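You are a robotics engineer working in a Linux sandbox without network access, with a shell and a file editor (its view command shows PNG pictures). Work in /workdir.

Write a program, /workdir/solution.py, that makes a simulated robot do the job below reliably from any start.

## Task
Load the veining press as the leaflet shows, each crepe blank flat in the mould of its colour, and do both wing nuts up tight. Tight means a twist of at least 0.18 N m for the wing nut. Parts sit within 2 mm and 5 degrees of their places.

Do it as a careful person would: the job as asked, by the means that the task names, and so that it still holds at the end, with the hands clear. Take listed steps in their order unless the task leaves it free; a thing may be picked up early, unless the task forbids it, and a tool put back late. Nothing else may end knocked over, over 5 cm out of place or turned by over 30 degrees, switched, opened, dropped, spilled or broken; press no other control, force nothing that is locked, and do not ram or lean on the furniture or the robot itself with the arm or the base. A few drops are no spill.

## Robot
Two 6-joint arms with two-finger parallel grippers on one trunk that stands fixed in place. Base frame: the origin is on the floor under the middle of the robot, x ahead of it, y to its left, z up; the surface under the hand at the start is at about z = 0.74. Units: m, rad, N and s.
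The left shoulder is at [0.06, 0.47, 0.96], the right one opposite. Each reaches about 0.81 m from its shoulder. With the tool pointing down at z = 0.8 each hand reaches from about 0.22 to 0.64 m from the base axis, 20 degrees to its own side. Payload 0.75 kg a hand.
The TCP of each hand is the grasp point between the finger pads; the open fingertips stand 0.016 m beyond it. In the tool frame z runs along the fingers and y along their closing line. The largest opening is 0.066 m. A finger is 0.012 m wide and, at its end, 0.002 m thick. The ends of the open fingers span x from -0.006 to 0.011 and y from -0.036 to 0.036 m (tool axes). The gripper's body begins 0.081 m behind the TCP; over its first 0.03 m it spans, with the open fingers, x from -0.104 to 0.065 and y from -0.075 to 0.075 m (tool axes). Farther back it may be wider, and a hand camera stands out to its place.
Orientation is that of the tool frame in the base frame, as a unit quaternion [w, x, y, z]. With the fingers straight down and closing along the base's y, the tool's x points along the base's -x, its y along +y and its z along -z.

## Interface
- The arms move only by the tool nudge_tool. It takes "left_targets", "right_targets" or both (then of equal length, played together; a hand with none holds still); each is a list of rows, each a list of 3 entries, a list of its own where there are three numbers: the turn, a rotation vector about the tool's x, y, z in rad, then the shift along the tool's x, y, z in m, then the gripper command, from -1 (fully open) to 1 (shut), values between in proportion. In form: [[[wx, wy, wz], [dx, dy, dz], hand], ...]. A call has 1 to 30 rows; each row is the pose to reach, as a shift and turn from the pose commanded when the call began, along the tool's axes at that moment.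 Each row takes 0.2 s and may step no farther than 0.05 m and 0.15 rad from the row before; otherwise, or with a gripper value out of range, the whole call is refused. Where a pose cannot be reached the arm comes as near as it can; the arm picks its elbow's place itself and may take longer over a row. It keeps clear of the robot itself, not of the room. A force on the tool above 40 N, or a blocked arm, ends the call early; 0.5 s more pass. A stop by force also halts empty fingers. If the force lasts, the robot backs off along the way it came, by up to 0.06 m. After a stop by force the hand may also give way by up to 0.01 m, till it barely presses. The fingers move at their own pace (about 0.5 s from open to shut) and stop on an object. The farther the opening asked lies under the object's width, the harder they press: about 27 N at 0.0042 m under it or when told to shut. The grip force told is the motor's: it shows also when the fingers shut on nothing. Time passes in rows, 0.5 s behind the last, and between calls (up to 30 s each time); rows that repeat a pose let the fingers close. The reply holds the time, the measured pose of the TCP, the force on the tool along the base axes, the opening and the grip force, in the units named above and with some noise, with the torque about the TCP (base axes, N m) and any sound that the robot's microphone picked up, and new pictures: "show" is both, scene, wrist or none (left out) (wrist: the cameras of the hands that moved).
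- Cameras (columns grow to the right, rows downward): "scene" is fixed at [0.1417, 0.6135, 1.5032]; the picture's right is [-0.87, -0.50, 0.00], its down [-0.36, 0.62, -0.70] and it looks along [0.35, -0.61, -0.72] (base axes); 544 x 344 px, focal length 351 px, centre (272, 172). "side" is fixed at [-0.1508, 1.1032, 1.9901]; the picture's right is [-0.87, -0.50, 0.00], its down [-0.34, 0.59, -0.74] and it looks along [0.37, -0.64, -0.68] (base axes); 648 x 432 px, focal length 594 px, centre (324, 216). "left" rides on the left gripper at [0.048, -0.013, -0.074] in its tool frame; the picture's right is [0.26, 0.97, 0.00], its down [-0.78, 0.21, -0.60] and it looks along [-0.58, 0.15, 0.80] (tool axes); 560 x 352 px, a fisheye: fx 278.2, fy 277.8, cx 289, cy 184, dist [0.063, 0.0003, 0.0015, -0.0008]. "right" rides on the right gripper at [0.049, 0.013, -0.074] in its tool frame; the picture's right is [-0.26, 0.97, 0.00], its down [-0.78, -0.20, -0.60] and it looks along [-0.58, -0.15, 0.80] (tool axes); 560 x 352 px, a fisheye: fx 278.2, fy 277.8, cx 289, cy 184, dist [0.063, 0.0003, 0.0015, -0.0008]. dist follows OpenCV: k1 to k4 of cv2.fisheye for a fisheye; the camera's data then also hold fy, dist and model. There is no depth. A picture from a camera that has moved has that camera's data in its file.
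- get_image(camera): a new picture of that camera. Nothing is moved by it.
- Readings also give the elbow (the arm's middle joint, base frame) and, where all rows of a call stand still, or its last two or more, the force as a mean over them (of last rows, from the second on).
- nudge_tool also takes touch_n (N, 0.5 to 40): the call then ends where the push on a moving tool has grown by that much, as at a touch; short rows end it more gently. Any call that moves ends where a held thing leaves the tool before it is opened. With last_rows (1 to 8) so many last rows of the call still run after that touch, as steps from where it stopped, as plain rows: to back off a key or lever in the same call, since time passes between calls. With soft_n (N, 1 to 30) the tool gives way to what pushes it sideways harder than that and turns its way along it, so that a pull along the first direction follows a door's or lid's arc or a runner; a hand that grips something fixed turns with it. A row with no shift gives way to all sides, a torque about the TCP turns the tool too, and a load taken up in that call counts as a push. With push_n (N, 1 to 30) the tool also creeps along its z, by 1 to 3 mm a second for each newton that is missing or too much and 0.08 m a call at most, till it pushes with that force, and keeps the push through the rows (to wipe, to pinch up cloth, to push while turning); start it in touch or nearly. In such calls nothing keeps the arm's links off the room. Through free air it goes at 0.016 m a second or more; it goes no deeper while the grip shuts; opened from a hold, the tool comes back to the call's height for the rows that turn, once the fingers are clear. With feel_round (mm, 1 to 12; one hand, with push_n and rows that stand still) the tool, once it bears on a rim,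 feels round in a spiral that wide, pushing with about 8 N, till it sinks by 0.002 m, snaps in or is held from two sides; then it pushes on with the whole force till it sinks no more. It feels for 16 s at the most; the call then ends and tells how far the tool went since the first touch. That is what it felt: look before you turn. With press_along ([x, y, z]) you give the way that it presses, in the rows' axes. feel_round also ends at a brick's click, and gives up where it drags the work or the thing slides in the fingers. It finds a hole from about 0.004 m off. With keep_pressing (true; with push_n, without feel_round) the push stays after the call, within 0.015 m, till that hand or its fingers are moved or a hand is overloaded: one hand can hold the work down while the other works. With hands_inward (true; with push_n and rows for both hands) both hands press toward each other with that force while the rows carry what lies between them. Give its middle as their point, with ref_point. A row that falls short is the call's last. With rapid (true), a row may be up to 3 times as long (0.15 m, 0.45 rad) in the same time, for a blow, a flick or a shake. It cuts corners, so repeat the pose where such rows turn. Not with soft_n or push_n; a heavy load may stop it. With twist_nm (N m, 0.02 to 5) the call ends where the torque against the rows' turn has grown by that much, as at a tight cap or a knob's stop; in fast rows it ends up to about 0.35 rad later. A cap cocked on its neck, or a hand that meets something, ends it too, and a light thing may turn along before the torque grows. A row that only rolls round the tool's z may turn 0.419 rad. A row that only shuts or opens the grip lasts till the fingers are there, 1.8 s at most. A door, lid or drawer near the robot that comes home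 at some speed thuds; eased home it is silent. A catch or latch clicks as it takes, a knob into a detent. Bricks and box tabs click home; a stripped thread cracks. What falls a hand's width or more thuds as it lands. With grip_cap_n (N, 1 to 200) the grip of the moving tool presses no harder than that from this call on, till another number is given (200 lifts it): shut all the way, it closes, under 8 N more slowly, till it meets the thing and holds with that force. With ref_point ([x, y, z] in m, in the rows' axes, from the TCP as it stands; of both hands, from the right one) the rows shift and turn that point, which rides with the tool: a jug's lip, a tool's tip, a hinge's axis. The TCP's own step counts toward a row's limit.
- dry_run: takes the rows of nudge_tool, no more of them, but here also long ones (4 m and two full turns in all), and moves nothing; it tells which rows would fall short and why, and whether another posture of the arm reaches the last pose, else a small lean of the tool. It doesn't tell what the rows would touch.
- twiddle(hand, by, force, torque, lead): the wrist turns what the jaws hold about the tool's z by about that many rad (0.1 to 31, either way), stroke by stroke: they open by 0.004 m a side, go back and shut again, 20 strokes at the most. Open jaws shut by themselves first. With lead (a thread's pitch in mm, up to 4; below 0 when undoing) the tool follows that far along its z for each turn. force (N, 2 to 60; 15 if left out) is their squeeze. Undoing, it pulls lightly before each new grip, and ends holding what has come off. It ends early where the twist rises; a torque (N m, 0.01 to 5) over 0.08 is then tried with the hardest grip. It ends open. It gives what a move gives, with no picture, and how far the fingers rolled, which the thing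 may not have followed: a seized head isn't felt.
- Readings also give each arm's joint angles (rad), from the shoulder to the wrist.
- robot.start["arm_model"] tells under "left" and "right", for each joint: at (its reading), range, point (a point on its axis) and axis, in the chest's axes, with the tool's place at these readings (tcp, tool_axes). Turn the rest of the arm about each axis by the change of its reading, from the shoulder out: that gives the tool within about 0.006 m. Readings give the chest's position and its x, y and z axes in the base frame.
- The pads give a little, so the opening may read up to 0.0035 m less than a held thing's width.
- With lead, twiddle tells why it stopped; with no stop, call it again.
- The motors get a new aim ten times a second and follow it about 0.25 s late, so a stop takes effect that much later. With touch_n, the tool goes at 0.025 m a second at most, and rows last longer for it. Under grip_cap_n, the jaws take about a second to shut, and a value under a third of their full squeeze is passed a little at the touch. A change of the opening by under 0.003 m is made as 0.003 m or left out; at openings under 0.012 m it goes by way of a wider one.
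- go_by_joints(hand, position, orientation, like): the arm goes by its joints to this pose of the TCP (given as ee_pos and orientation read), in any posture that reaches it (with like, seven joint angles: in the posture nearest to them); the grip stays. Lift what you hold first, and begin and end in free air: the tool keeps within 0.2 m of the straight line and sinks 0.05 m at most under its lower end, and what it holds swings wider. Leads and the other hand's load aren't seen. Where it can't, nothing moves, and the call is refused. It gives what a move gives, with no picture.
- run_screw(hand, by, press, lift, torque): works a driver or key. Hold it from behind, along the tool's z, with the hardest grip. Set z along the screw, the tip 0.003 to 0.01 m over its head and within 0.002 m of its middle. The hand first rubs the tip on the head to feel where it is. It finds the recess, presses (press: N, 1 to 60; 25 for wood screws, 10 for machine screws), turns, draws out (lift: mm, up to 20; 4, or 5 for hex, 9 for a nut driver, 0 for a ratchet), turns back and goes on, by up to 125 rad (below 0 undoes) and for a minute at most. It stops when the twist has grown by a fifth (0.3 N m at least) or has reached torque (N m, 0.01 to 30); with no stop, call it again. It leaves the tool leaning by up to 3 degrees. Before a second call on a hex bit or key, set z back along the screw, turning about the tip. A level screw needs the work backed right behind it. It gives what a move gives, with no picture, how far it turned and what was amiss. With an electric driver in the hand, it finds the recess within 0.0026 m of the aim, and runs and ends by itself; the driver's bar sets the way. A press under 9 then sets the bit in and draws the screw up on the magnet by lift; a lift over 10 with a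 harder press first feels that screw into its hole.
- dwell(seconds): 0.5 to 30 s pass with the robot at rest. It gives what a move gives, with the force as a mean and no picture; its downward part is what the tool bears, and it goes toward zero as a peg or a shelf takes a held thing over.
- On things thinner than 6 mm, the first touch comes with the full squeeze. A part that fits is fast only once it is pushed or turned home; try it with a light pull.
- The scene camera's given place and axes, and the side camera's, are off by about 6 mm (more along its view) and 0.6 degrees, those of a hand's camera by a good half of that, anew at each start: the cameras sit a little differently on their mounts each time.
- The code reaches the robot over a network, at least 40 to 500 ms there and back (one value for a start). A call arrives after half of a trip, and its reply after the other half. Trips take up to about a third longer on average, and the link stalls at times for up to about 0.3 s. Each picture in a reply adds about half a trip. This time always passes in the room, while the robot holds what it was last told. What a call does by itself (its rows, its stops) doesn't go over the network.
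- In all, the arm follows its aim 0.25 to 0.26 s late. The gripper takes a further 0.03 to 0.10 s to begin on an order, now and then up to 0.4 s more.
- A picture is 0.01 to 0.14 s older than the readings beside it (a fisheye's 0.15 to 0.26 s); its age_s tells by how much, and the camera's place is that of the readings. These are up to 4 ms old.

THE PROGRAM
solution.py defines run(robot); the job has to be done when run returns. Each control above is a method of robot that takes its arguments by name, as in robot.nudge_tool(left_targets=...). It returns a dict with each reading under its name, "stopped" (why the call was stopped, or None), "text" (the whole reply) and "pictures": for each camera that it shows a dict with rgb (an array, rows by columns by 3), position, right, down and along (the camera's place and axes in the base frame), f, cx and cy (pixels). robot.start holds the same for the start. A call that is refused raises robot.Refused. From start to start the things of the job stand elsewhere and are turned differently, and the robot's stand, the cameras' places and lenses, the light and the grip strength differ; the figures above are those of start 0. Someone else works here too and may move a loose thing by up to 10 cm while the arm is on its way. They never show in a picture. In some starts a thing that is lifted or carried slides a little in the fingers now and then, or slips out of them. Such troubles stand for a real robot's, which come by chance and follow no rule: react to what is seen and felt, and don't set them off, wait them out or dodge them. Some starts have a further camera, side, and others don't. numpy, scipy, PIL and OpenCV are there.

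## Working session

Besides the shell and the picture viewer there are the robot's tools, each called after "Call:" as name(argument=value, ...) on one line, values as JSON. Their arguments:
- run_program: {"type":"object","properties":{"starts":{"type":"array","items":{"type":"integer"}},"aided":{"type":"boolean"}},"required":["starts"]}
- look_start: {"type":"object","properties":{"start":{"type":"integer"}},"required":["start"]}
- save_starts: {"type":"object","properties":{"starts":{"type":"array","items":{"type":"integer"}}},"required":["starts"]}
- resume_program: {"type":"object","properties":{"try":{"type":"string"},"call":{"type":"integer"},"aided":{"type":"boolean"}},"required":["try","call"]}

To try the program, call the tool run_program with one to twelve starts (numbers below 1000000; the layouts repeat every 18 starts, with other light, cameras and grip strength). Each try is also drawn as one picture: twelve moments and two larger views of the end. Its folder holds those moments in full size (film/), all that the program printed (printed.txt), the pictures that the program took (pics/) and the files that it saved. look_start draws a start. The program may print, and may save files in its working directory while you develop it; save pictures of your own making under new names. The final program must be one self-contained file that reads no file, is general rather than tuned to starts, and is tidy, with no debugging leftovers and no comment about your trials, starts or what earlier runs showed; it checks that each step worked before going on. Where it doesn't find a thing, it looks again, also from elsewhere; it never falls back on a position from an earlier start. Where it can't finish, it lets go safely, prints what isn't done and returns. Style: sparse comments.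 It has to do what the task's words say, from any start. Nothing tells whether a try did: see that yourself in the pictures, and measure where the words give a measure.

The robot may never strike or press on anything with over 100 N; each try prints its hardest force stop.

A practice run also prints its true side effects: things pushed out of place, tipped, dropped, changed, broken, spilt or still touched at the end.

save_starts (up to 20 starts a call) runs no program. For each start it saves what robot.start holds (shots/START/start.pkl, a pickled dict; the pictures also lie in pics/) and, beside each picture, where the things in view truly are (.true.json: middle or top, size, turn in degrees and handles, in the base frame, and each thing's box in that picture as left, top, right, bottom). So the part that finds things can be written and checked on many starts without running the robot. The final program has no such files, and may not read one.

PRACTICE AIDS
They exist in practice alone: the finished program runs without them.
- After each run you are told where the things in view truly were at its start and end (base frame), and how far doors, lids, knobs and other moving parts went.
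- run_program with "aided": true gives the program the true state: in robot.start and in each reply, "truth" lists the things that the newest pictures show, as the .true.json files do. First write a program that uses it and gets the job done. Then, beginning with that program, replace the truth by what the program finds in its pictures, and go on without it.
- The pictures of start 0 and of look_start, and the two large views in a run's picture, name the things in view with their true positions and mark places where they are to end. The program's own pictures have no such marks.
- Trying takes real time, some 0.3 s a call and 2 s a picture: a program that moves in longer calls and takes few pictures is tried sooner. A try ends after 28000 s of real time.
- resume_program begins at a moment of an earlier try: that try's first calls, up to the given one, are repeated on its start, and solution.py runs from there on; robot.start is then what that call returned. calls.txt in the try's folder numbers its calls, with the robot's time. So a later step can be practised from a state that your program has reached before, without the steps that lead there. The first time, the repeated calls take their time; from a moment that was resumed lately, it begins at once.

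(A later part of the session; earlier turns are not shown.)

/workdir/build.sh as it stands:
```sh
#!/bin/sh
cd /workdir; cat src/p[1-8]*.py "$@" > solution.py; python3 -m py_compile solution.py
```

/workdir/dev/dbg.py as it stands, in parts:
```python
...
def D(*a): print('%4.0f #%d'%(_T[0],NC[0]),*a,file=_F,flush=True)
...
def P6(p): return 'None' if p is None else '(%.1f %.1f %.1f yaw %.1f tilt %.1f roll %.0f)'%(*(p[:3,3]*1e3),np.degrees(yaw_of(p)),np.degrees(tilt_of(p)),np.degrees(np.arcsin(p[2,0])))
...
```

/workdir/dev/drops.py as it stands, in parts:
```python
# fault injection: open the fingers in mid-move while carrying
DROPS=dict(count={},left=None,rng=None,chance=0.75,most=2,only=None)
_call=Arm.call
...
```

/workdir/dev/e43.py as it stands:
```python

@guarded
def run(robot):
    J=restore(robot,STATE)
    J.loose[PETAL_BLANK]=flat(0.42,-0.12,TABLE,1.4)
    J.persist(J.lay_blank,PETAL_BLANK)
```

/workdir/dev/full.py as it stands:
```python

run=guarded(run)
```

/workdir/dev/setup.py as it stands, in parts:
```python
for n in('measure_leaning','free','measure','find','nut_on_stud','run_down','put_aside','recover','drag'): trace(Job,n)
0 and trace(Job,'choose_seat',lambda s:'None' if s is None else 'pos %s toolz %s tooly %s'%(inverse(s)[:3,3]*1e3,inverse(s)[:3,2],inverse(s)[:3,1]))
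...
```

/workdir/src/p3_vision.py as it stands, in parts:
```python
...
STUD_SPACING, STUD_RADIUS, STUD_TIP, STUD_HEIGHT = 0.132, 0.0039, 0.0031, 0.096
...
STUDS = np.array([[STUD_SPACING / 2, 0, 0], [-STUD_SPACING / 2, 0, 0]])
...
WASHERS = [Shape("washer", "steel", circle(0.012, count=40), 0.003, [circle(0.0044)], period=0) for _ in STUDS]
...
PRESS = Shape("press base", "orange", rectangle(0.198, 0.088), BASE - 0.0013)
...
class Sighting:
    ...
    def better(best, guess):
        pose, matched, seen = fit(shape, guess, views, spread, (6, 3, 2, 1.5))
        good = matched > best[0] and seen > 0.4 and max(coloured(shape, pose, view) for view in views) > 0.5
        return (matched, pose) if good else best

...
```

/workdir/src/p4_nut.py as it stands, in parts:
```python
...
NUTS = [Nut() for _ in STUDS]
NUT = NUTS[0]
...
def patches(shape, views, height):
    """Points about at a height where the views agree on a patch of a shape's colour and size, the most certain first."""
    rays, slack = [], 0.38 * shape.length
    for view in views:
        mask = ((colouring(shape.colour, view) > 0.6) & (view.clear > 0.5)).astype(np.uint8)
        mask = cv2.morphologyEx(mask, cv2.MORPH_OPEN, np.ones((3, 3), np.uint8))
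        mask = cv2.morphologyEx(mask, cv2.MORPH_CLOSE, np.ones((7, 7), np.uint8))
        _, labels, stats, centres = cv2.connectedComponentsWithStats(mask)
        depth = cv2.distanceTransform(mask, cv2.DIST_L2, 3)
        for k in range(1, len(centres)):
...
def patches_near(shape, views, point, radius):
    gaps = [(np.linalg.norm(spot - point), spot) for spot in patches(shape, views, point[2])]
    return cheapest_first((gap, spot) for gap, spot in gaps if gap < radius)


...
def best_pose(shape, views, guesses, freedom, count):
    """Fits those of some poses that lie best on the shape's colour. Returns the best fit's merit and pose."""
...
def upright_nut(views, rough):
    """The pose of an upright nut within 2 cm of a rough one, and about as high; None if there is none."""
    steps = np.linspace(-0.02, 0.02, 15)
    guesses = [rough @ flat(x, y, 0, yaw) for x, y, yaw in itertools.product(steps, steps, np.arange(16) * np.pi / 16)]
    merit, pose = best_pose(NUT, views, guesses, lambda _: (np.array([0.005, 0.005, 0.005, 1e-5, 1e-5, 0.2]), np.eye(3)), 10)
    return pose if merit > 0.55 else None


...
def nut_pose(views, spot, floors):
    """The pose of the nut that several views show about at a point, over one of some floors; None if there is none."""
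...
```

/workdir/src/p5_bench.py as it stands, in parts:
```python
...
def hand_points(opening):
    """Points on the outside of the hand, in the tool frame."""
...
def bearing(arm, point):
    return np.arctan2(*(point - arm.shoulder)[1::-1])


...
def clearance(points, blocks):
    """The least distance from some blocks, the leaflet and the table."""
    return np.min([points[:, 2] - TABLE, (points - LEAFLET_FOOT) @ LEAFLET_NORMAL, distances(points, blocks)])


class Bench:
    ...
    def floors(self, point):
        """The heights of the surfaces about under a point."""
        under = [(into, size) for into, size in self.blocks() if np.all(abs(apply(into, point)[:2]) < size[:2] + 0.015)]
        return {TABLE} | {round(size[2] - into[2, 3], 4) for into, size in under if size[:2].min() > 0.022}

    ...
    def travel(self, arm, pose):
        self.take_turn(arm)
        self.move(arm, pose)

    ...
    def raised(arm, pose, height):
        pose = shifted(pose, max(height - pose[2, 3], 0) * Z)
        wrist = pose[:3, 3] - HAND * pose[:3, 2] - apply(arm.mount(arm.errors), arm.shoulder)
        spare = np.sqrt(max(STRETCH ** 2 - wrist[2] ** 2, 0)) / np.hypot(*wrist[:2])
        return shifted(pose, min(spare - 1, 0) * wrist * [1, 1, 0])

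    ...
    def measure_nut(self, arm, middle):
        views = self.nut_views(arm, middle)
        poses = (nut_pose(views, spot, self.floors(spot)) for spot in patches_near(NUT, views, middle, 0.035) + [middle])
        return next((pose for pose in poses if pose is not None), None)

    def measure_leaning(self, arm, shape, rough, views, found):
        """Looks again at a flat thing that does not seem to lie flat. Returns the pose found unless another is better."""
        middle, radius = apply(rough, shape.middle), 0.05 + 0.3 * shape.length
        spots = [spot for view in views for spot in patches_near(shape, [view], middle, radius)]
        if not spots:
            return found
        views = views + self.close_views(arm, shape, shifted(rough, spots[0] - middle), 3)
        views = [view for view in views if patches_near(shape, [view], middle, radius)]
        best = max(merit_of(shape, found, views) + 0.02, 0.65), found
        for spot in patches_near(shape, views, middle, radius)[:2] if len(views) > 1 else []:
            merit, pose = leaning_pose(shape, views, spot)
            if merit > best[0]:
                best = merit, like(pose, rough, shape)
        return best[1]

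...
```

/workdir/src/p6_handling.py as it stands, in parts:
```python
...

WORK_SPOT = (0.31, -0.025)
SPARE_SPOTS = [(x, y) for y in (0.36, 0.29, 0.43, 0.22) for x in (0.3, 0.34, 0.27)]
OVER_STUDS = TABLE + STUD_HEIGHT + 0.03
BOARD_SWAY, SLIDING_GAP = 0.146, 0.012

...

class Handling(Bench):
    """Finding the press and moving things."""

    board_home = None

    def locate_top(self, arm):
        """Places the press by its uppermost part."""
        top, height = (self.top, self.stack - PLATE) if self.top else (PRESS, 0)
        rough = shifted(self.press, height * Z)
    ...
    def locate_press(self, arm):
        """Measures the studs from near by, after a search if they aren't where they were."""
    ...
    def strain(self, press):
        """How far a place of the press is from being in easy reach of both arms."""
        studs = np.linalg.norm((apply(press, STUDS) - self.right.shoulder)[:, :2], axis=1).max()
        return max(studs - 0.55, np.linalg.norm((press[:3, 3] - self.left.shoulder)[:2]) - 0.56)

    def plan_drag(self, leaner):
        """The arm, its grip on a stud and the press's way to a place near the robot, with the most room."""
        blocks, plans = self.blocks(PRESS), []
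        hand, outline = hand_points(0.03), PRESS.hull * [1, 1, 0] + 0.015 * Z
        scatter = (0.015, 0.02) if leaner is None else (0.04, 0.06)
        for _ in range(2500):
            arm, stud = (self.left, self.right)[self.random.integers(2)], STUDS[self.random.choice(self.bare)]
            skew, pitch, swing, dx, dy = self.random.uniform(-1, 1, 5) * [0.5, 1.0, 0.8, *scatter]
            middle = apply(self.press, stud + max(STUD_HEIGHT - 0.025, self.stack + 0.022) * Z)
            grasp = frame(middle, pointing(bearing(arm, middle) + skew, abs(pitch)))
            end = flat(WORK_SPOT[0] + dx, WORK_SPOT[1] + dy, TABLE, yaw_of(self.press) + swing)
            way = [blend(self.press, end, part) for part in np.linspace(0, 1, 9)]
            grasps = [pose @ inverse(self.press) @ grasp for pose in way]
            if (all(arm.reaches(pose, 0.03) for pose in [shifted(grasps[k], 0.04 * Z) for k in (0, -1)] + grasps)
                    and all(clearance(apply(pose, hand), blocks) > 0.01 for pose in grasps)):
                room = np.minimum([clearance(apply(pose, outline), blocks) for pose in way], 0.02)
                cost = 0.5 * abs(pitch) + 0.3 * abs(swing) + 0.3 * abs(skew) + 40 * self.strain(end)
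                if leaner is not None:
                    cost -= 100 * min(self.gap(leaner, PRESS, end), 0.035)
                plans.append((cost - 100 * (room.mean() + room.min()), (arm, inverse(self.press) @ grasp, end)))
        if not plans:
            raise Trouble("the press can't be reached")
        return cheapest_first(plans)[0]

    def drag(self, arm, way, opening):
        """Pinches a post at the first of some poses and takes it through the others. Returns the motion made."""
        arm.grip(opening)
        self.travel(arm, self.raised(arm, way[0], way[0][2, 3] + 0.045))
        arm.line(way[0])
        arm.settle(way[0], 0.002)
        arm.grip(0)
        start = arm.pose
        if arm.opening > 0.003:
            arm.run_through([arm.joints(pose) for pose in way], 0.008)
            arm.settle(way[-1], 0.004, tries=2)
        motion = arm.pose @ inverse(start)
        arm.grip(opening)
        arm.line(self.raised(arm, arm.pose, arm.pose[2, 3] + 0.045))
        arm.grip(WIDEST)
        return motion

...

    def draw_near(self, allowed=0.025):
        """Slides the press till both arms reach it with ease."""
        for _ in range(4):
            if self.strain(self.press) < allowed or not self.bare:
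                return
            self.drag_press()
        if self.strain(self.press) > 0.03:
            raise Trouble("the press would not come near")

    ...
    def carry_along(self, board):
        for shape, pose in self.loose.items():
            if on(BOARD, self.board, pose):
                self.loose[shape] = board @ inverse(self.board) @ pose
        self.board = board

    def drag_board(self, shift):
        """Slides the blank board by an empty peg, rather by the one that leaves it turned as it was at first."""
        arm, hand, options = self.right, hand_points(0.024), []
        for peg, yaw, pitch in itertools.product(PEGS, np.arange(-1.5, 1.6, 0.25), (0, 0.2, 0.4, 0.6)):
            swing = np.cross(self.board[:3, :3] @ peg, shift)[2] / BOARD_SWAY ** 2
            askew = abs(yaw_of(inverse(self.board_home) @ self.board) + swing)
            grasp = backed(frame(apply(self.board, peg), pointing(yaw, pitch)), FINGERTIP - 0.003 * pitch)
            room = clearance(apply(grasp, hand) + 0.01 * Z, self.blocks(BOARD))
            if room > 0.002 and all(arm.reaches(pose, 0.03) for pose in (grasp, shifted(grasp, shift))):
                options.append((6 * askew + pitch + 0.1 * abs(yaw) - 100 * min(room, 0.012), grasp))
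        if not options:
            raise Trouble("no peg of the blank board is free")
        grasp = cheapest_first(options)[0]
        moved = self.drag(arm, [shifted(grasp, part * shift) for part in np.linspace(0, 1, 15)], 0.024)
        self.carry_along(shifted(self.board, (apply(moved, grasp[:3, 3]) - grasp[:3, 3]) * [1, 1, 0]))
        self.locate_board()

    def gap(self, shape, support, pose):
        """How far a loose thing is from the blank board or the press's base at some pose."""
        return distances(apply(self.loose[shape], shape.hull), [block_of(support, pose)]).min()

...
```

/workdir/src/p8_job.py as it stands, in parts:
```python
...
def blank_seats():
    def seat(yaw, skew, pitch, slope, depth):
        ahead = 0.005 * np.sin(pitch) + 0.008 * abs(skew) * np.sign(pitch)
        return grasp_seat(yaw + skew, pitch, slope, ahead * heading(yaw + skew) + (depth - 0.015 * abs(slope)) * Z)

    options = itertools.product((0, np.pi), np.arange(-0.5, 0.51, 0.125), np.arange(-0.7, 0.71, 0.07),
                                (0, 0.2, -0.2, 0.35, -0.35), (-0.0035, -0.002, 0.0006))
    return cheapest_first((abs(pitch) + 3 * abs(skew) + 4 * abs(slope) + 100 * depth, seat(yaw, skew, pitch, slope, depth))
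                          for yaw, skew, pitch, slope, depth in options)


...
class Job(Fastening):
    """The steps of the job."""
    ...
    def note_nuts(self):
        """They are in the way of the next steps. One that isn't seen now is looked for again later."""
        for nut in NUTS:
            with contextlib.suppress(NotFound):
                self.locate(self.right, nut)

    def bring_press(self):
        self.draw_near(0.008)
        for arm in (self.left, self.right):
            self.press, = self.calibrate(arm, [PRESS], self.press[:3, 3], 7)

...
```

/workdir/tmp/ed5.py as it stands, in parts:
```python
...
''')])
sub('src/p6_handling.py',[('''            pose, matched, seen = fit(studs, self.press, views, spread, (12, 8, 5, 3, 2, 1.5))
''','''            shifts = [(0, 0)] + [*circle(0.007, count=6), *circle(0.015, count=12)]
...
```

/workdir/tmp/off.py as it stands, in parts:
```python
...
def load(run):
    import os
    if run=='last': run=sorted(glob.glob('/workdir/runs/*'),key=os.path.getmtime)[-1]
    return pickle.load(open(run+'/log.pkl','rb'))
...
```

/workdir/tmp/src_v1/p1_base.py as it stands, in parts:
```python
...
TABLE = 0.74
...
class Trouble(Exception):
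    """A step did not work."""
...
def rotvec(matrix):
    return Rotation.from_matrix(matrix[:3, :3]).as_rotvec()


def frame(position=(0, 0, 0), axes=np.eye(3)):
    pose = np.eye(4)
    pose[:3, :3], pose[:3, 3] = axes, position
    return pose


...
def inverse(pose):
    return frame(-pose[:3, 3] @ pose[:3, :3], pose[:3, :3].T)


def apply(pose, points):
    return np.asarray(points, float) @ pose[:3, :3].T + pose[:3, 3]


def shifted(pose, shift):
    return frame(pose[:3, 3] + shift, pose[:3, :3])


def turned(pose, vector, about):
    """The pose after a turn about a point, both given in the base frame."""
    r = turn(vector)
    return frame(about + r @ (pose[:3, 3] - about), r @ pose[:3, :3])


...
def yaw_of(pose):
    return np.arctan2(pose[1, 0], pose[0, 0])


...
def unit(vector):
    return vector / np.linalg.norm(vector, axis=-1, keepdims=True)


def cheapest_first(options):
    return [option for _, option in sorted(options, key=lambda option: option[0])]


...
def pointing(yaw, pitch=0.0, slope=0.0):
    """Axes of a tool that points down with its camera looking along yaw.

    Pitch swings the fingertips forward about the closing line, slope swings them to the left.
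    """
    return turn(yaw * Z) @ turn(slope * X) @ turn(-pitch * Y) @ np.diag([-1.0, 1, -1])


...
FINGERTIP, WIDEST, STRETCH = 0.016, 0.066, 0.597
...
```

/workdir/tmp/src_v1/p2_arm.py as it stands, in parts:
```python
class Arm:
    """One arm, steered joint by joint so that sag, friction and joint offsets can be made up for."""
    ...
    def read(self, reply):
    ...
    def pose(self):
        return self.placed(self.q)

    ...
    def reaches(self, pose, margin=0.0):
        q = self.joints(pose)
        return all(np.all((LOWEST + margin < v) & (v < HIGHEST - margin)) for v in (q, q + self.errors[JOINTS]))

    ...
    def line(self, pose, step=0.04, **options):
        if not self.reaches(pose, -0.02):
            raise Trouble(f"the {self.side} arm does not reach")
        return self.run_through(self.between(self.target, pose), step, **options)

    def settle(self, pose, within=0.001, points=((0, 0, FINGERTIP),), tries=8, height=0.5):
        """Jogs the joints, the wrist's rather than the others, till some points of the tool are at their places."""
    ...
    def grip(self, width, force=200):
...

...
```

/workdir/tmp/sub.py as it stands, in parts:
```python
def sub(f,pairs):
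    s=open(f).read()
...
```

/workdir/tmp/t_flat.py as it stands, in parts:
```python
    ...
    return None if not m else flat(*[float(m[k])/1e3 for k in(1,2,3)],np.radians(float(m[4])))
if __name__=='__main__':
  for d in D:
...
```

```bash
cd /workdir && cat tmp/sub.py && cat > tmp/ed.py <<'EOF'
import sys; sys.path.insert(0,'tmp')
from sub import *
f='src/p6_handling.py'
s=open(f).read()
a=s.index("    def plan_drag(self, leaner):"); b=s.index("    def draw_near(self")
s=s[:a]+'''    def plan_drag(self, leaner):
        """An arm, a stud and the tool's first and last pose for a pull that brings the press near, with most room."""
        blocks, plans, parts = self.blocks(PRESS), [], np.linspace(0, 1, 9)
        hand, outline = hand_points(0.03), PRESS.hull * [1, 1, 0] + 0.015 * Z
        scatter = (0.015, 0.025, 0) if leaner is None else (0.04, 0.06, 0)
        for _ in range(2500):
            arm, stud = self.arms[self.random.integers(2)], STUDS[self.random.choice(self.bare)]
            skew, pitch, swing, *off = self.random.uniform(-1, 1, 6) * [0.5, 1.0, 0.8, *scatter]
            shift = 0 * Z
            for _ in range(4):
                shift = shift + WORK_SPOT + off - towed(self.press, stud, shift)[:3, 3]
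            middle = apply(self.press, stud + max(STUD_HEIGHT - 0.025, self.stack + 0.022) * Z)
            grasps = [frame(middle + part * shift, pointing(bearing(arm, middle) + skew + part * swing, abs(pitch)))
                      for part in parts]
            if (all(arm.reaches(pose, 0.03) for pose in [shifted(grasps[k], 0.04 * Z) for k in (0, -1)] + grasps)
                    and all(clearance(apply(pose, hand), blocks) > 0.01 for pose in grasps)):
                way = [towed(self.press, stud, part * shift) for part in parts]
                room = np.minimum([clearance(apply(pose, outline), blocks) for pose in way], 0.02)
                pushed = max(-unit(self.press[:3, :3] @ stud) @ shift, 0)
                cost = (0.5 * abs(pitch) + 0.3 * abs(skew) + 0.4 * abs(swing - yaw_of(inverse(way[0]) @ way[-1]))
                        + 10 * pushed + 40 * self.strain(way[-1]) - 100 * (room.mean() + room.min()))
                if leaner is not None:
                    cost -= 100 * min(self.gap(leaner, PRESS, way[-1]), 0.035)
                plans.append((cost, (arm, stud, grasps[0], grasps[-1])))
        if not plans:
            raise Trouble("the press can't be reached")
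        return cheapest_first(plans)[0]

    def drag(self, arm, first, last, opening):
        """Pinches a post at one pose of the tool and takes it to another. Returns the shift made."""
        arm.grip(opening)
        self.travel(arm, self.raised(arm, first, first[2, 3] + 0.045))
        arm.line(first)
        arm.settle(first, 0.002)
        arm.grip(0)
        start = arm.pose
        if arm.opening > 0.003:
            arm.line(last, 0.008)
            arm.settle(last, 0.004, tries=2)
        shift = (arm.pose - start)[:3, 3] * [1, 1, 0]
        arm.grip(opening)
        arm.line(self.raised(arm, arm.pose, arm.pose[2, 3] + 0.045))
        arm.grip(WIDEST)
        return shift

    def drag_press(self, leaner=None):
        """Slides the press by a stud, and away from a thing that lies against it if there is one."""
        arm, stud, first, last = self.plan_drag(leaner)
        planned = apply(self.press, stud)
        self.locate_press(arm)
        off = apply(self.press, stud) - planned
        if np.linalg.norm(off) < 0.012:
            self.press = towed(self.press, stud, self.drag(arm, shifted(first, off), last, 0.04))
            self.locate_top(arm)

'''+s[b:]
s=s.replace('''        moved = self.drag(arm, [shifted(grasp, part * shift) for part in np.linspace(0, 1, 15)], 0.024)
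        self.carry_along(shifted(self.board, (apply(moved, grasp[:3, 3]) - grasp[:3, 3]) * [1, 1, 0]))
''','''        self.carry_along(shifted(self.board, self.drag(arm, grasp, shifted(grasp, shift), 0.024)))
''')
s=s.replace("WORK_SPOT = (0.31, -0.025)","WORK_SPOT = np.array([0.31, -0.025, TABLE])")
s=s.replace("BOARD_SWAY, SLIDING_GAP = 0.146, 0.012","BOARD_SWAY, PRESS_TRAIL, SLIDING_GAP = 0.146, 0.16, 0.012")
s=s.replace('''class Handling(Bench):''','''def towed(press, stud, shift):
    """The press after a pull at a stud. The stud turns in the fingers, so the rest swings in behind like a trailer."""
    lever = press[:3, :3] @ stud
    before = np.arctan2(np.cross(lever, shift)[2], lever @ shift)
    after = 2 * np.arctan(np.tan(before / 2) * np.exp(-np.linalg.norm(shift) / PRESS_TRAIL))
    return shifted(turned(press, (before - after) * Z, apply(press, stud)), shift)


class Handling(Bench):''')
open(f,'w').write(s)
EOF
python3 tmp/ed.py && grep -n WORK_SPOT src/* && awk 'length>120{print FILENAME": "FNR": "length}' src/*; cat tmp/off.py | head -40; ls runs/072_start19/*.pkl
```

```text
def sub(f,pairs):
    s=open(f).read()
    for a,b in pairs:
        assert s.count(a)==1,(f,a,s.count(a))
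        s=s.replace(a,b)
    open(f,'w').write(s)
def between(f,start,end,new):
    s=open(f).read();i=s.index(start);j=s.index(end,i+1) if end else len(s)
    open(f,'w').write(s[:i]+new+s[j:])
src/p6_handling.py:3:WORK_SPOT = np.array([0.31, -0.025, TABLE])
src/p6_handling.py:92:                shift = shift + WORK_SPOT + off - towed(self.press, stud, shift)[:3, 3]
src/p4_nut.py: 105: 121
src/p4_nut.py: 198: 125
src/p5_bench.py: 210: 121
src/p5_bench.py: 214: 122
src/p8_job.py: 21: 123
import pickle,sys,time,glob
sys.path.insert(0,'/workdir/tmp')
from mont import mont
for f in sorted(glob.glob('/workdir/src/p[0-4]*.py')): exec(compile(open(f).read(),f,'exec'))
np.set_printoptions(precision=2,suppress=True,linewidth=200)
def err(a,b): return np.r_[(a[:3,3]-b[:3,3])*1e3,np.degrees(rotvec(a@inverse(b)))]
class R:
    def __init__(s,start): s.start=start
def draw(view,items=(),sc=1,mask=False):
    im=np.clip(view.image[...,::-1]*170,0,255).astype(np.uint8)
    if mask: im[view.clear<0.5]=(80,0,80)
    im=cv2.resize(im,None,fx=sc,fy=sc,interpolation=cv2.INTER_CUBIC)
    for shape,pose in items:
        E=shape.edges(apply(inverse(pose),view.place()[:3,3]))
        for u in view.project(apply(pose,E[:,:3])):
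            x,y=np.round((u+.5)*sc-.5).astype(int)
            if 0<=x<im.shape[1] and 0<=y<im.shape[0]: im[y,x]=(0,0,255) if shape.colour not in('magenta',) else (255,255,0)
    return im
class FakeArm(Arm):
    def __init__(s,d,errors=None):
        s.side=d['side'];s.sign=1 if s.side=='left' else -1;s.shoulder=np.array([0.06,0.47*s.sign,0.96]);s.errors=d['errors'] if errors is None else errors
        s.errors=np.pad(s.errors,(0,21-len(s.errors)))
        s.seat=d['seat'];s.table_tones=d['tones'];s.opening=d['opening']
        s.q=d['q'] if 'q' in d else solve_joints(s.shoulder,camera_of(d['pic'])@inverse(s.seat))
def load(run):
    import os
    if run=='last': run=sorted(glob.glob('/workdir/runs/*'),key=os.path.getmtime)[-1]
    return pickle.load(open(run+'/log.pkl','rb'))
def view_at(L,n,side=None,errors=None):
    d=[v for v in L['views'] if v['n']<=n and v['seat'] is not None and side in(None,v['side'])][-1]
    if np.ndim(d['pic']['rgb'])<3: d=dict(d,pic=dict(d['pic'],rgb=cv2.imdecode(d['pic']['rgb'],1)))
    v=View(d['pic'],FakeArm(d,errors));v.n=d['n'];v.opening=d['opening'];return v
def views_in(L,a,b):
    ns=[v['n'] for v in L['views'] if a<=v['n']<=b and v['seat'] is not None]
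    return [view_at(L,n) for n in ns if n+1 not in ns]
def crop(view,items,centre,half,sc):
    im=draw(view,items,sc);u=((view.project(np.array(centre))+.5)*sc).astype(int);h=half*sc
    im=cv2.copyMakeBorder(im,h,h,h,h,0);u=np.clip(u,0,[im.shape[1]-2*h,im.shape[0]-2*h]);return im[u[1]:u[1]+2*h,u[0]:u[0]+2*h]
runs/072_start19/bring_board.pkl
runs/072_start19/bring_press.pkl
runs/072_start19/check_nut_0.pkl
runs/072_start19/join_arms.pkl
runs/072_start19/lay_blank_leaf_blank.pkl
runs/072_start19/lay_blank_petal_blank.pkl
runs/072_start19/log.pkl
runs/072_start19/note_nuts.pkl
runs/072_start19/put_nut_0.pkl
runs/072_start19/put_nut_1.pkl
runs/072_start19/put_washer_0.pkl
runs/072_start19/put_washer_1.pkl
runs/072_start19/return_board.pkl
runs/072_start19/stack_plate_cover_mould.pkl
runs/072_start19/stack_plate_leaf_mould.pkl
runs/072_start19/stack_plate_petal_mould.pkl
runs/072_start19/stack_plate_pressure_plate.pkl
runs/072_start19/survey_left.pkl
runs/072_start19/survey_right.pkl
runs/072_start19/withdraw.pkl
```

```bash
cd /workdir && python3 - <<'EOF'
import sys; sys.path.insert(0,'tmp')
from sub import *
sub('src/p4_nut.py',[('"""Points about at a height where the views agree on a patch of a shape\'s colour and size, the most certain first."""','"""Points about at a height where the views agree on a patch of a shape\'s colour and size, the surest first."""'),
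('''    merit, pose = best_pose(NUT, views, guesses, lambda _: (np.array([0.005, 0.005, 0.005, 1e-5, 1e-5, 0.2]), np.eye(3)), 10)
''','''    spread = np.array([0.005, 0.005, 0.005, 1e-5, 1e-5, 0.2])
    merit, pose = best_pose(NUT, views, guesses, lambda _: (spread, np.eye(3)), 10)
''')])
sub('src/p5_bench.py',[('''        poses = (nut_pose(views, spot, self.floors(spot)) for spot in patches_near(NUT, views, middle, 0.035) + [middle])
''','''        spots = patches_near(NUT, views, middle, 0.035) + [middle]
        poses = (nut_pose(views, spot, self.floors(spot)) for spot in spots)
'''),('Returns the pose found unless another is better."""','Returns the pose found, or a better one."""')])
sub('src/p8_job.py',[('''    return cheapest_first((abs(pitch) + 3 * abs(skew) + 4 * abs(slope) + 100 * depth, seat(yaw, skew, pitch, slope, depth))
                          for yaw, skew, pitch, slope, depth in options)''','''    return cheapest_first((abs(pitch) + 3 * abs(skew) + 4 * abs(slope) + 100 * depth,
                           seat(yaw, skew, pitch, slope, depth)) for yaw, skew, pitch, slope, depth in options)''')])
EOF
awk 'length>120{print FILENAME": "FNR": "length}' src/*
cat > tmp/t_drag.py <<'EOF'
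import pickle,sys,glob,time
for f in sorted(glob.glob('/workdir/src/p[0-8]*.py')): exec(compile(open(f).read(),f,'exec'))
np.set_printoptions(precision=3,suppress=True,linewidth=200)
def key(s): return s.name+(str(WASHERS.index(s)) if s in WASHERS else str(NUTS.index(s)) if s in NUTS else '')
def restore(S):
    J=Job.__new__(Job);J.__dict__.update(S);J.random=np.random.default_rng(1)
    by={key(s):s for s in [*globals().values(),*WASHERS,*NUTS] if isinstance(s,(Shape,Nut))}
    J.loose={by[k]:v for k,v in S['loose'].items() if k in by};J.top=by.get(S['top'])
    for side in('left','right'):
        a=Arm.__new__(Arm);a.__dict__.update(S[side]);a.held=None;setattr(J,side,a)
    J.arms=J.left,J.right
    return J
if __name__=='__main__':
  from multiprocessing import Pool
  def one(r):
    J=restore(pickle.load(open(r,'rb')));out=r[5:16]+' (%.3f %.3f %.0f)'%(*J.press[:2,3],np.degrees(yaw_of(J.press)))
    for k in range(4):
        if J.strain(J.press)<0.008: break
        t=time.process_time()
        arm,stud,a,b=J.plan_drag(None)
        sh=(b-a)[:3,3];new=towed(J.press,stud,sh)
        room=min(clearance(apply(towed(J.press,stud,p*sh),PRESS.hull*[1,1,0]+0.015*Z),J.blocks(PRESS)) for p in np.linspace(0,1,9))
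        out+='\n      %s along %.2f len %.3f hand %.0f press %.0f pitch %.2f -> (%.3f %.3f %.0f) strain %.3f room %.3f cpu %.0f'%(arm.side,unit(J.press[:3,:3]@stud)@unit(sh),np.linalg.norm(sh),np.degrees(rotvec(b@inverse(a))[2]),np.degrees(yaw_of(inverse(J.press)@new)),np.arccos(-a[2,2]),*new[:2,3],np.degrees(yaw_of(new)),J.strain(new),room,time.process_time()-t)
        J.press=new
    return out
  with Pool(6) as p:
    for o in p.map(one,sorted(glob.glob('runs/07[02]_*/note_nuts.pkl'))): print(o)
EOF
OMP_NUM_THREADS=1 python3 tmp/t_drag.py
```

```text
070_start21 (0.500 -0.015 172)
      left along 0.96 len 0.198 hand 7 press 12 pitch 0.12 -> (0.305 -0.031 -176) strain -0.003 room 0.015 cpu 14
070_start22 (0.576 -0.024 41)
      right along 0.66 len 0.292 hand -35 press -41 pitch 0.16 -> (0.303 -0.026 0) strain -0.008 room 0.015 cpu 7
070_start23 (0.492 -0.027 84)
      left along -0.18 len 0.253 hand 35 press 73 pitch 0.27 -> (0.307 -0.007 157) strain -0.016 room 0.015 cpu 12
070_start24 (0.511 -0.056 14)
      right along 0.86 len 0.212 hand -31 press -22 pitch 0.18 -> (0.309 -0.021 -8) strain -0.009 room 0.015 cpu 11
070_start27 (0.522 0.008 29)
      right along 0.92 len 0.224 hand -3 press -18 pitch 0.16 -> (0.306 -0.031 11) strain -0.002 room 0.015 cpu 11
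070_start28 (0.607 0.076 66)
      left along 0.60 len 0.340 hand -44 press -46 pitch 0.66 -> (0.311 -0.037 20) strain 0.006 room 0.015 cpu 6
070_start32 (0.562 -0.063 88)
      right along -0.01 len 0.308 hand 40 press 74 pitch 0.59 -> (0.320 -0.009 162) strain -0.005 room 0.015 cpu 8
070_start33 (0.572 0.104 16)
      left along 0.96 len 0.300 hand 3 press 14 pitch 0.01 -> (0.311 -0.040 29) strain 0.008 room 0.015 cpu 9
      left along -0.08 len 0.002 hand -1 press 1 pitch 0.17 -> (0.310 -0.039 30) strain 0.007 room 0.015 cpu 19
072_start18 (0.576 0.006 26)
      right along 0.91 len 0.278 hand -23 press -20 pitch 0.24 -> (0.304 -0.024 6) strain -0.001 room 0.015 cpu 7
072_start19 (0.534 0.105 169)
      left along 0.60 len 0.288 hand 38 press 44 pitch 0.15 -> (0.311 -0.040 -147) strain 0.008 room 0.015 cpu 10
      left along 0.24 len 0.002 hand -1 press -1 pitch 0.17 -> (0.310 -0.039 -148) strain 0.007 room 0.015 cpu 18
072_start20 (0.496 -0.050 35)
      right along 0.61 len 0.215 hand -35 press -38 pitch 0.16 -> (0.303 -0.026 -3) strain -0.008 room 0.015 cpu 12
072_start25 (0.585 0.038 125)
      left along 0.18 len 0.328 hand 46 press 68 pitch 0.26 -> (0.313 -0.030 -168) strain 0.004 room 0.015 cpu 6
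072_start26 (0.581 0.021 -2)
      left along 0.97 len 0.281 hand 41 press 12 pitch 0.28 -> (0.306 -0.028 11) strain -0.000 room 0.015 cpu 7
072_start29 (0.531 -0.031 10)
      right along 0.96 len 0.228 hand -23 press -12 pitch 0.24 -> (0.304 -0.024 -2) strain -0.008 room 0.015 cpu 11
072_start30 (0.603 -0.094 10)
      right along 0.86 len 0.313 hand -36 press -26 pitch 0.22 -> (0.308 -0.017 -16) strain -0.014 room 0.015 cpu 6
072_start31 (0.548 0.010 16)
      right along 0.99 len 0.245 hand 30 press -7 pitch 0.25 -> (0.307 -0.030 9) strain -0.001 room 0.015 cpu 9
```

```bash
cd /workdir && sed -i 's/self.draw_near(0.008)/self.draw_near(0.012)/' src/p8_job.py && cat >> dev/setup.py <<'EOF'
_pd=Job.plan_drag
def _pdd(self,leaner):
    r=_pd(self,leaner);D('plan drag',r[0].side,'stud',r[1][0],'by',(r[3]-r[2])[:3,3]*1e3,'hand turn %.0f'%np.degrees(rotvec(r[3]@inverse(r[2]))[2]),'expect',P6(towed(self.press,r[1],(r[3]-r[2])[:3,3])));return r
Job.plan_drag=_pdd
EOF
sed -i "s/for n in('measure_leaning','free','measure','find','nut_on_stud','run_down','put_aside','recover','drag'): trace(Job,n)/for n in('measure_leaning','free','measure','find','nut_on_stud','run_down','put_aside','recover'): trace(Job,n)\ntrace(Job,'drag',lambda r:str(r*1e3))/" dev/setup.py && ./build.sh dev/dbg.py dev/setup.py dev/state.py dev/e43.py
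```

```text
(no output)
```

Call:
resume_program(try="072_start25", call=642)

```text
start 25: the program ran to its end; ended at 1714 s after 119 calls; force stops 0; side effects: none; picture: runs/074_start25/film.png
truly, at the start (base frame, m): veining press base middle [0.591, 0.035, 0.788], turned -55.0 degrees; leaf mould middle [0.567, 0.282, 0.773], turned -84.0 degrees; wired leaf blank middle [0.691, -0.347, 0.767], turned -90.0 degrees; petal mould middle [0.416, 0.266, 0.773], turned -84.0 degrees; wired petal blank middle [0.626, -0.347, 0.767], turned -90.0 degrees; cover mould middle [0.643, 0.29, 0.773], turned -84.0 degrees; pressure plate middle [0.492, 0.274, 0.773], turned -84.0 degrees; thick washer middle [0.491, -0.287, 0.767], turned -90.0 degrees; thick washer middle [0.491, -0.407, 0.767], turned -90.0 degrees; wing nut middle [0.608, -0.166, 0.748], turned -178.0 degrees; wing nut middle [0.511, -0.357, 0.766], turned 68.0 degrees; blank board middle [0.591, -0.347, 0.755], turned -90.0 degrees; mould board middle [0.529, 0.278, 0.753], turned -84.0 degrees
truly, at the end (base frame, m): veining press base middle [0.292, -0.001, 0.788], turned -21.0 degrees; leaf mould middle [0.292, 0.0, 0.769], turned 159.0 degrees; petal mould middle [0.292, 0.0, 0.783], turned 159.0 degrees; wired petal blank middle [0.292, 0.0, 0.787], turned -21.0 degrees; cover mould middle [0.643, 0.29, 0.773], turned -84.0 degrees; pressure plate middle [0.492, 0.274, 0.773], turned -84.0 degrees; thick washer middle [0.451, -0.291, 0.767], turned -97.0 degrees; thick washer middle [0.438, -0.41, 0.767], turned -96.0 degrees; wing nut middle [0.608, -0.166, 0.748], turned -178.0 degrees; wing nut middle [0.464, -0.361, 0.766], turned 62.0 degrees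; mould board middle [0.529, 0.278, 0.753], turned -84.0 degrees; yellow t-shirt middle [0.568, 0.568, 0.775], its own corners (two of the hem, then the upper outer ends) [[0.628, 0.593, 0.741], [0.578, 0.546, 0.741], [0.464, 0.58, 0.742], [0.544, 0.608, 0.741]], the middle of its top edge [0.553, 0.589, 0.817], 17% lying open; blank board middle [0.544, -0.362, 0.755], turned -96.0 degrees
```

```bash
cd /workdir && cat runs/074_start25/dbg.txt | cut -c1-190
```

```text
1377 #8 measure_leaning right petal blank -> None
1377 #8 measure right petal blank -> None
1405 #20 measure_leaning right petal blank -> (408.6 -40.9 754.0 yaw 63.9 tilt 72.2 roll 3)
1405 #20 measure right petal blank -> (408.6 -40.9 754.0 yaw 63.9 tilt 72.2 roll 3)
1405 #20 find right petal blank -> (408.6 -40.9 754.0 yaw 63.9 tilt 72.2 roll 3)
1405 #20 plan shove petal blank right toolz [-0.5   0.34 -0.8 ] by [ 16.84 -86.07   0.  ]
1405 #20 plan drag left stud -0.066 by [-20.77  22.17  -0.  ] hand turn 17 expect (285.8 2.9 740.0 yaw 156.0 tilt 0.0 roll 0)
1455 #27 locate_press left (307.5 -14.5 740.0 yaw 151.8 tilt 0.0 roll -0) moved [-1.02  0.75 -0.35] strain -0.016
1477 #37 drag left -> [-14.22  24.65   0.  ]
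1487 #42 measure left petal mould -> (289.5 4.1 776.0 yaw 159.1 tilt 0.0 roll -0)
1487 #42 locate_top left (289.5 4.1 740.0 yaw 159.1 tilt 0.0 roll -0) moved [-0.93 -0.08  1.52] strain -0.014
1487 #42 free petal blank -> True
1504 #47 measure right petal blank -> (405.4 -36.7 740.4 yaw 62.7 tilt 0.9 roll 0)
1504 #47 plan shove petal blank right toolz [ 0.01  0.02 -1.  ] by [-11.71 -88.88   0.  ]
1582 #71 measure_leaning right petal blank -> (404.9 -38.0 740.5 yaw 62.8 tilt 1.2 roll 1)
1582 #71 measure right petal blank -> (404.9 -38.0 740.5 yaw 62.8 tilt 1.2 roll 1)
1582 #71 plan shove petal blank right toolz [ 0.03  0.02 -1.  ] by [ 11.17 -62.15   0.  ]
1646 #87 measure right petal blank -> (416.2 -78.8 741.9 yaw 61.1 tilt 0.4 roll -0)
1646 #87 pick right petal blank at (416.2 -78.8 740.0 yaw 61.1 tilt 0.0 roll 0) toolz [ 0.  0. -1.] tooly [-0.88  0.48  0.  ] seat [ 0.   0.  16.6]
1664 #96    held petal blank m 0.87 moved [ 1.63 -0.21 -1.7  -0.29 -0.89  0.52]
1664 #96    picked open 29.9 vs plan [ 2.63  0.18 -1.67 -0.27 -0.65  0.51]
1676 #100 measure right petal mould -> (285.6 1.3 776.0 yaw 159.4 tilt 0.0 roll 0)
1676 #100 locate_top right (285.6 1.3 740.0 yaw 159.4 tilt 0.0 roll 0) moved [-3.91 -2.75  0.36] strain -0.018
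1714 #119 in_mould (285.9 0.9 786.3 yaw -20.6 tilt 0.0 roll 0) [ 0.1   0.43  0.18  0.5   0.52 -0.03] play [-0.17 -0.33 -0.  ]
1714 #119 == lay_blank_petal_blank OK
1714 #119 cpu 98 MB 183
```

```bash
cd /workdir && sed -i 's/chance=0.75,most=2/chance=0.6,most=1/' dev/drops.py && ./build.sh dev/dbg.py dev/setup.py dev/drops.py dev/full.py && rm -rf tmp/src_v2 && cp -r src tmp/src_v2
```

```text
(no output)
```

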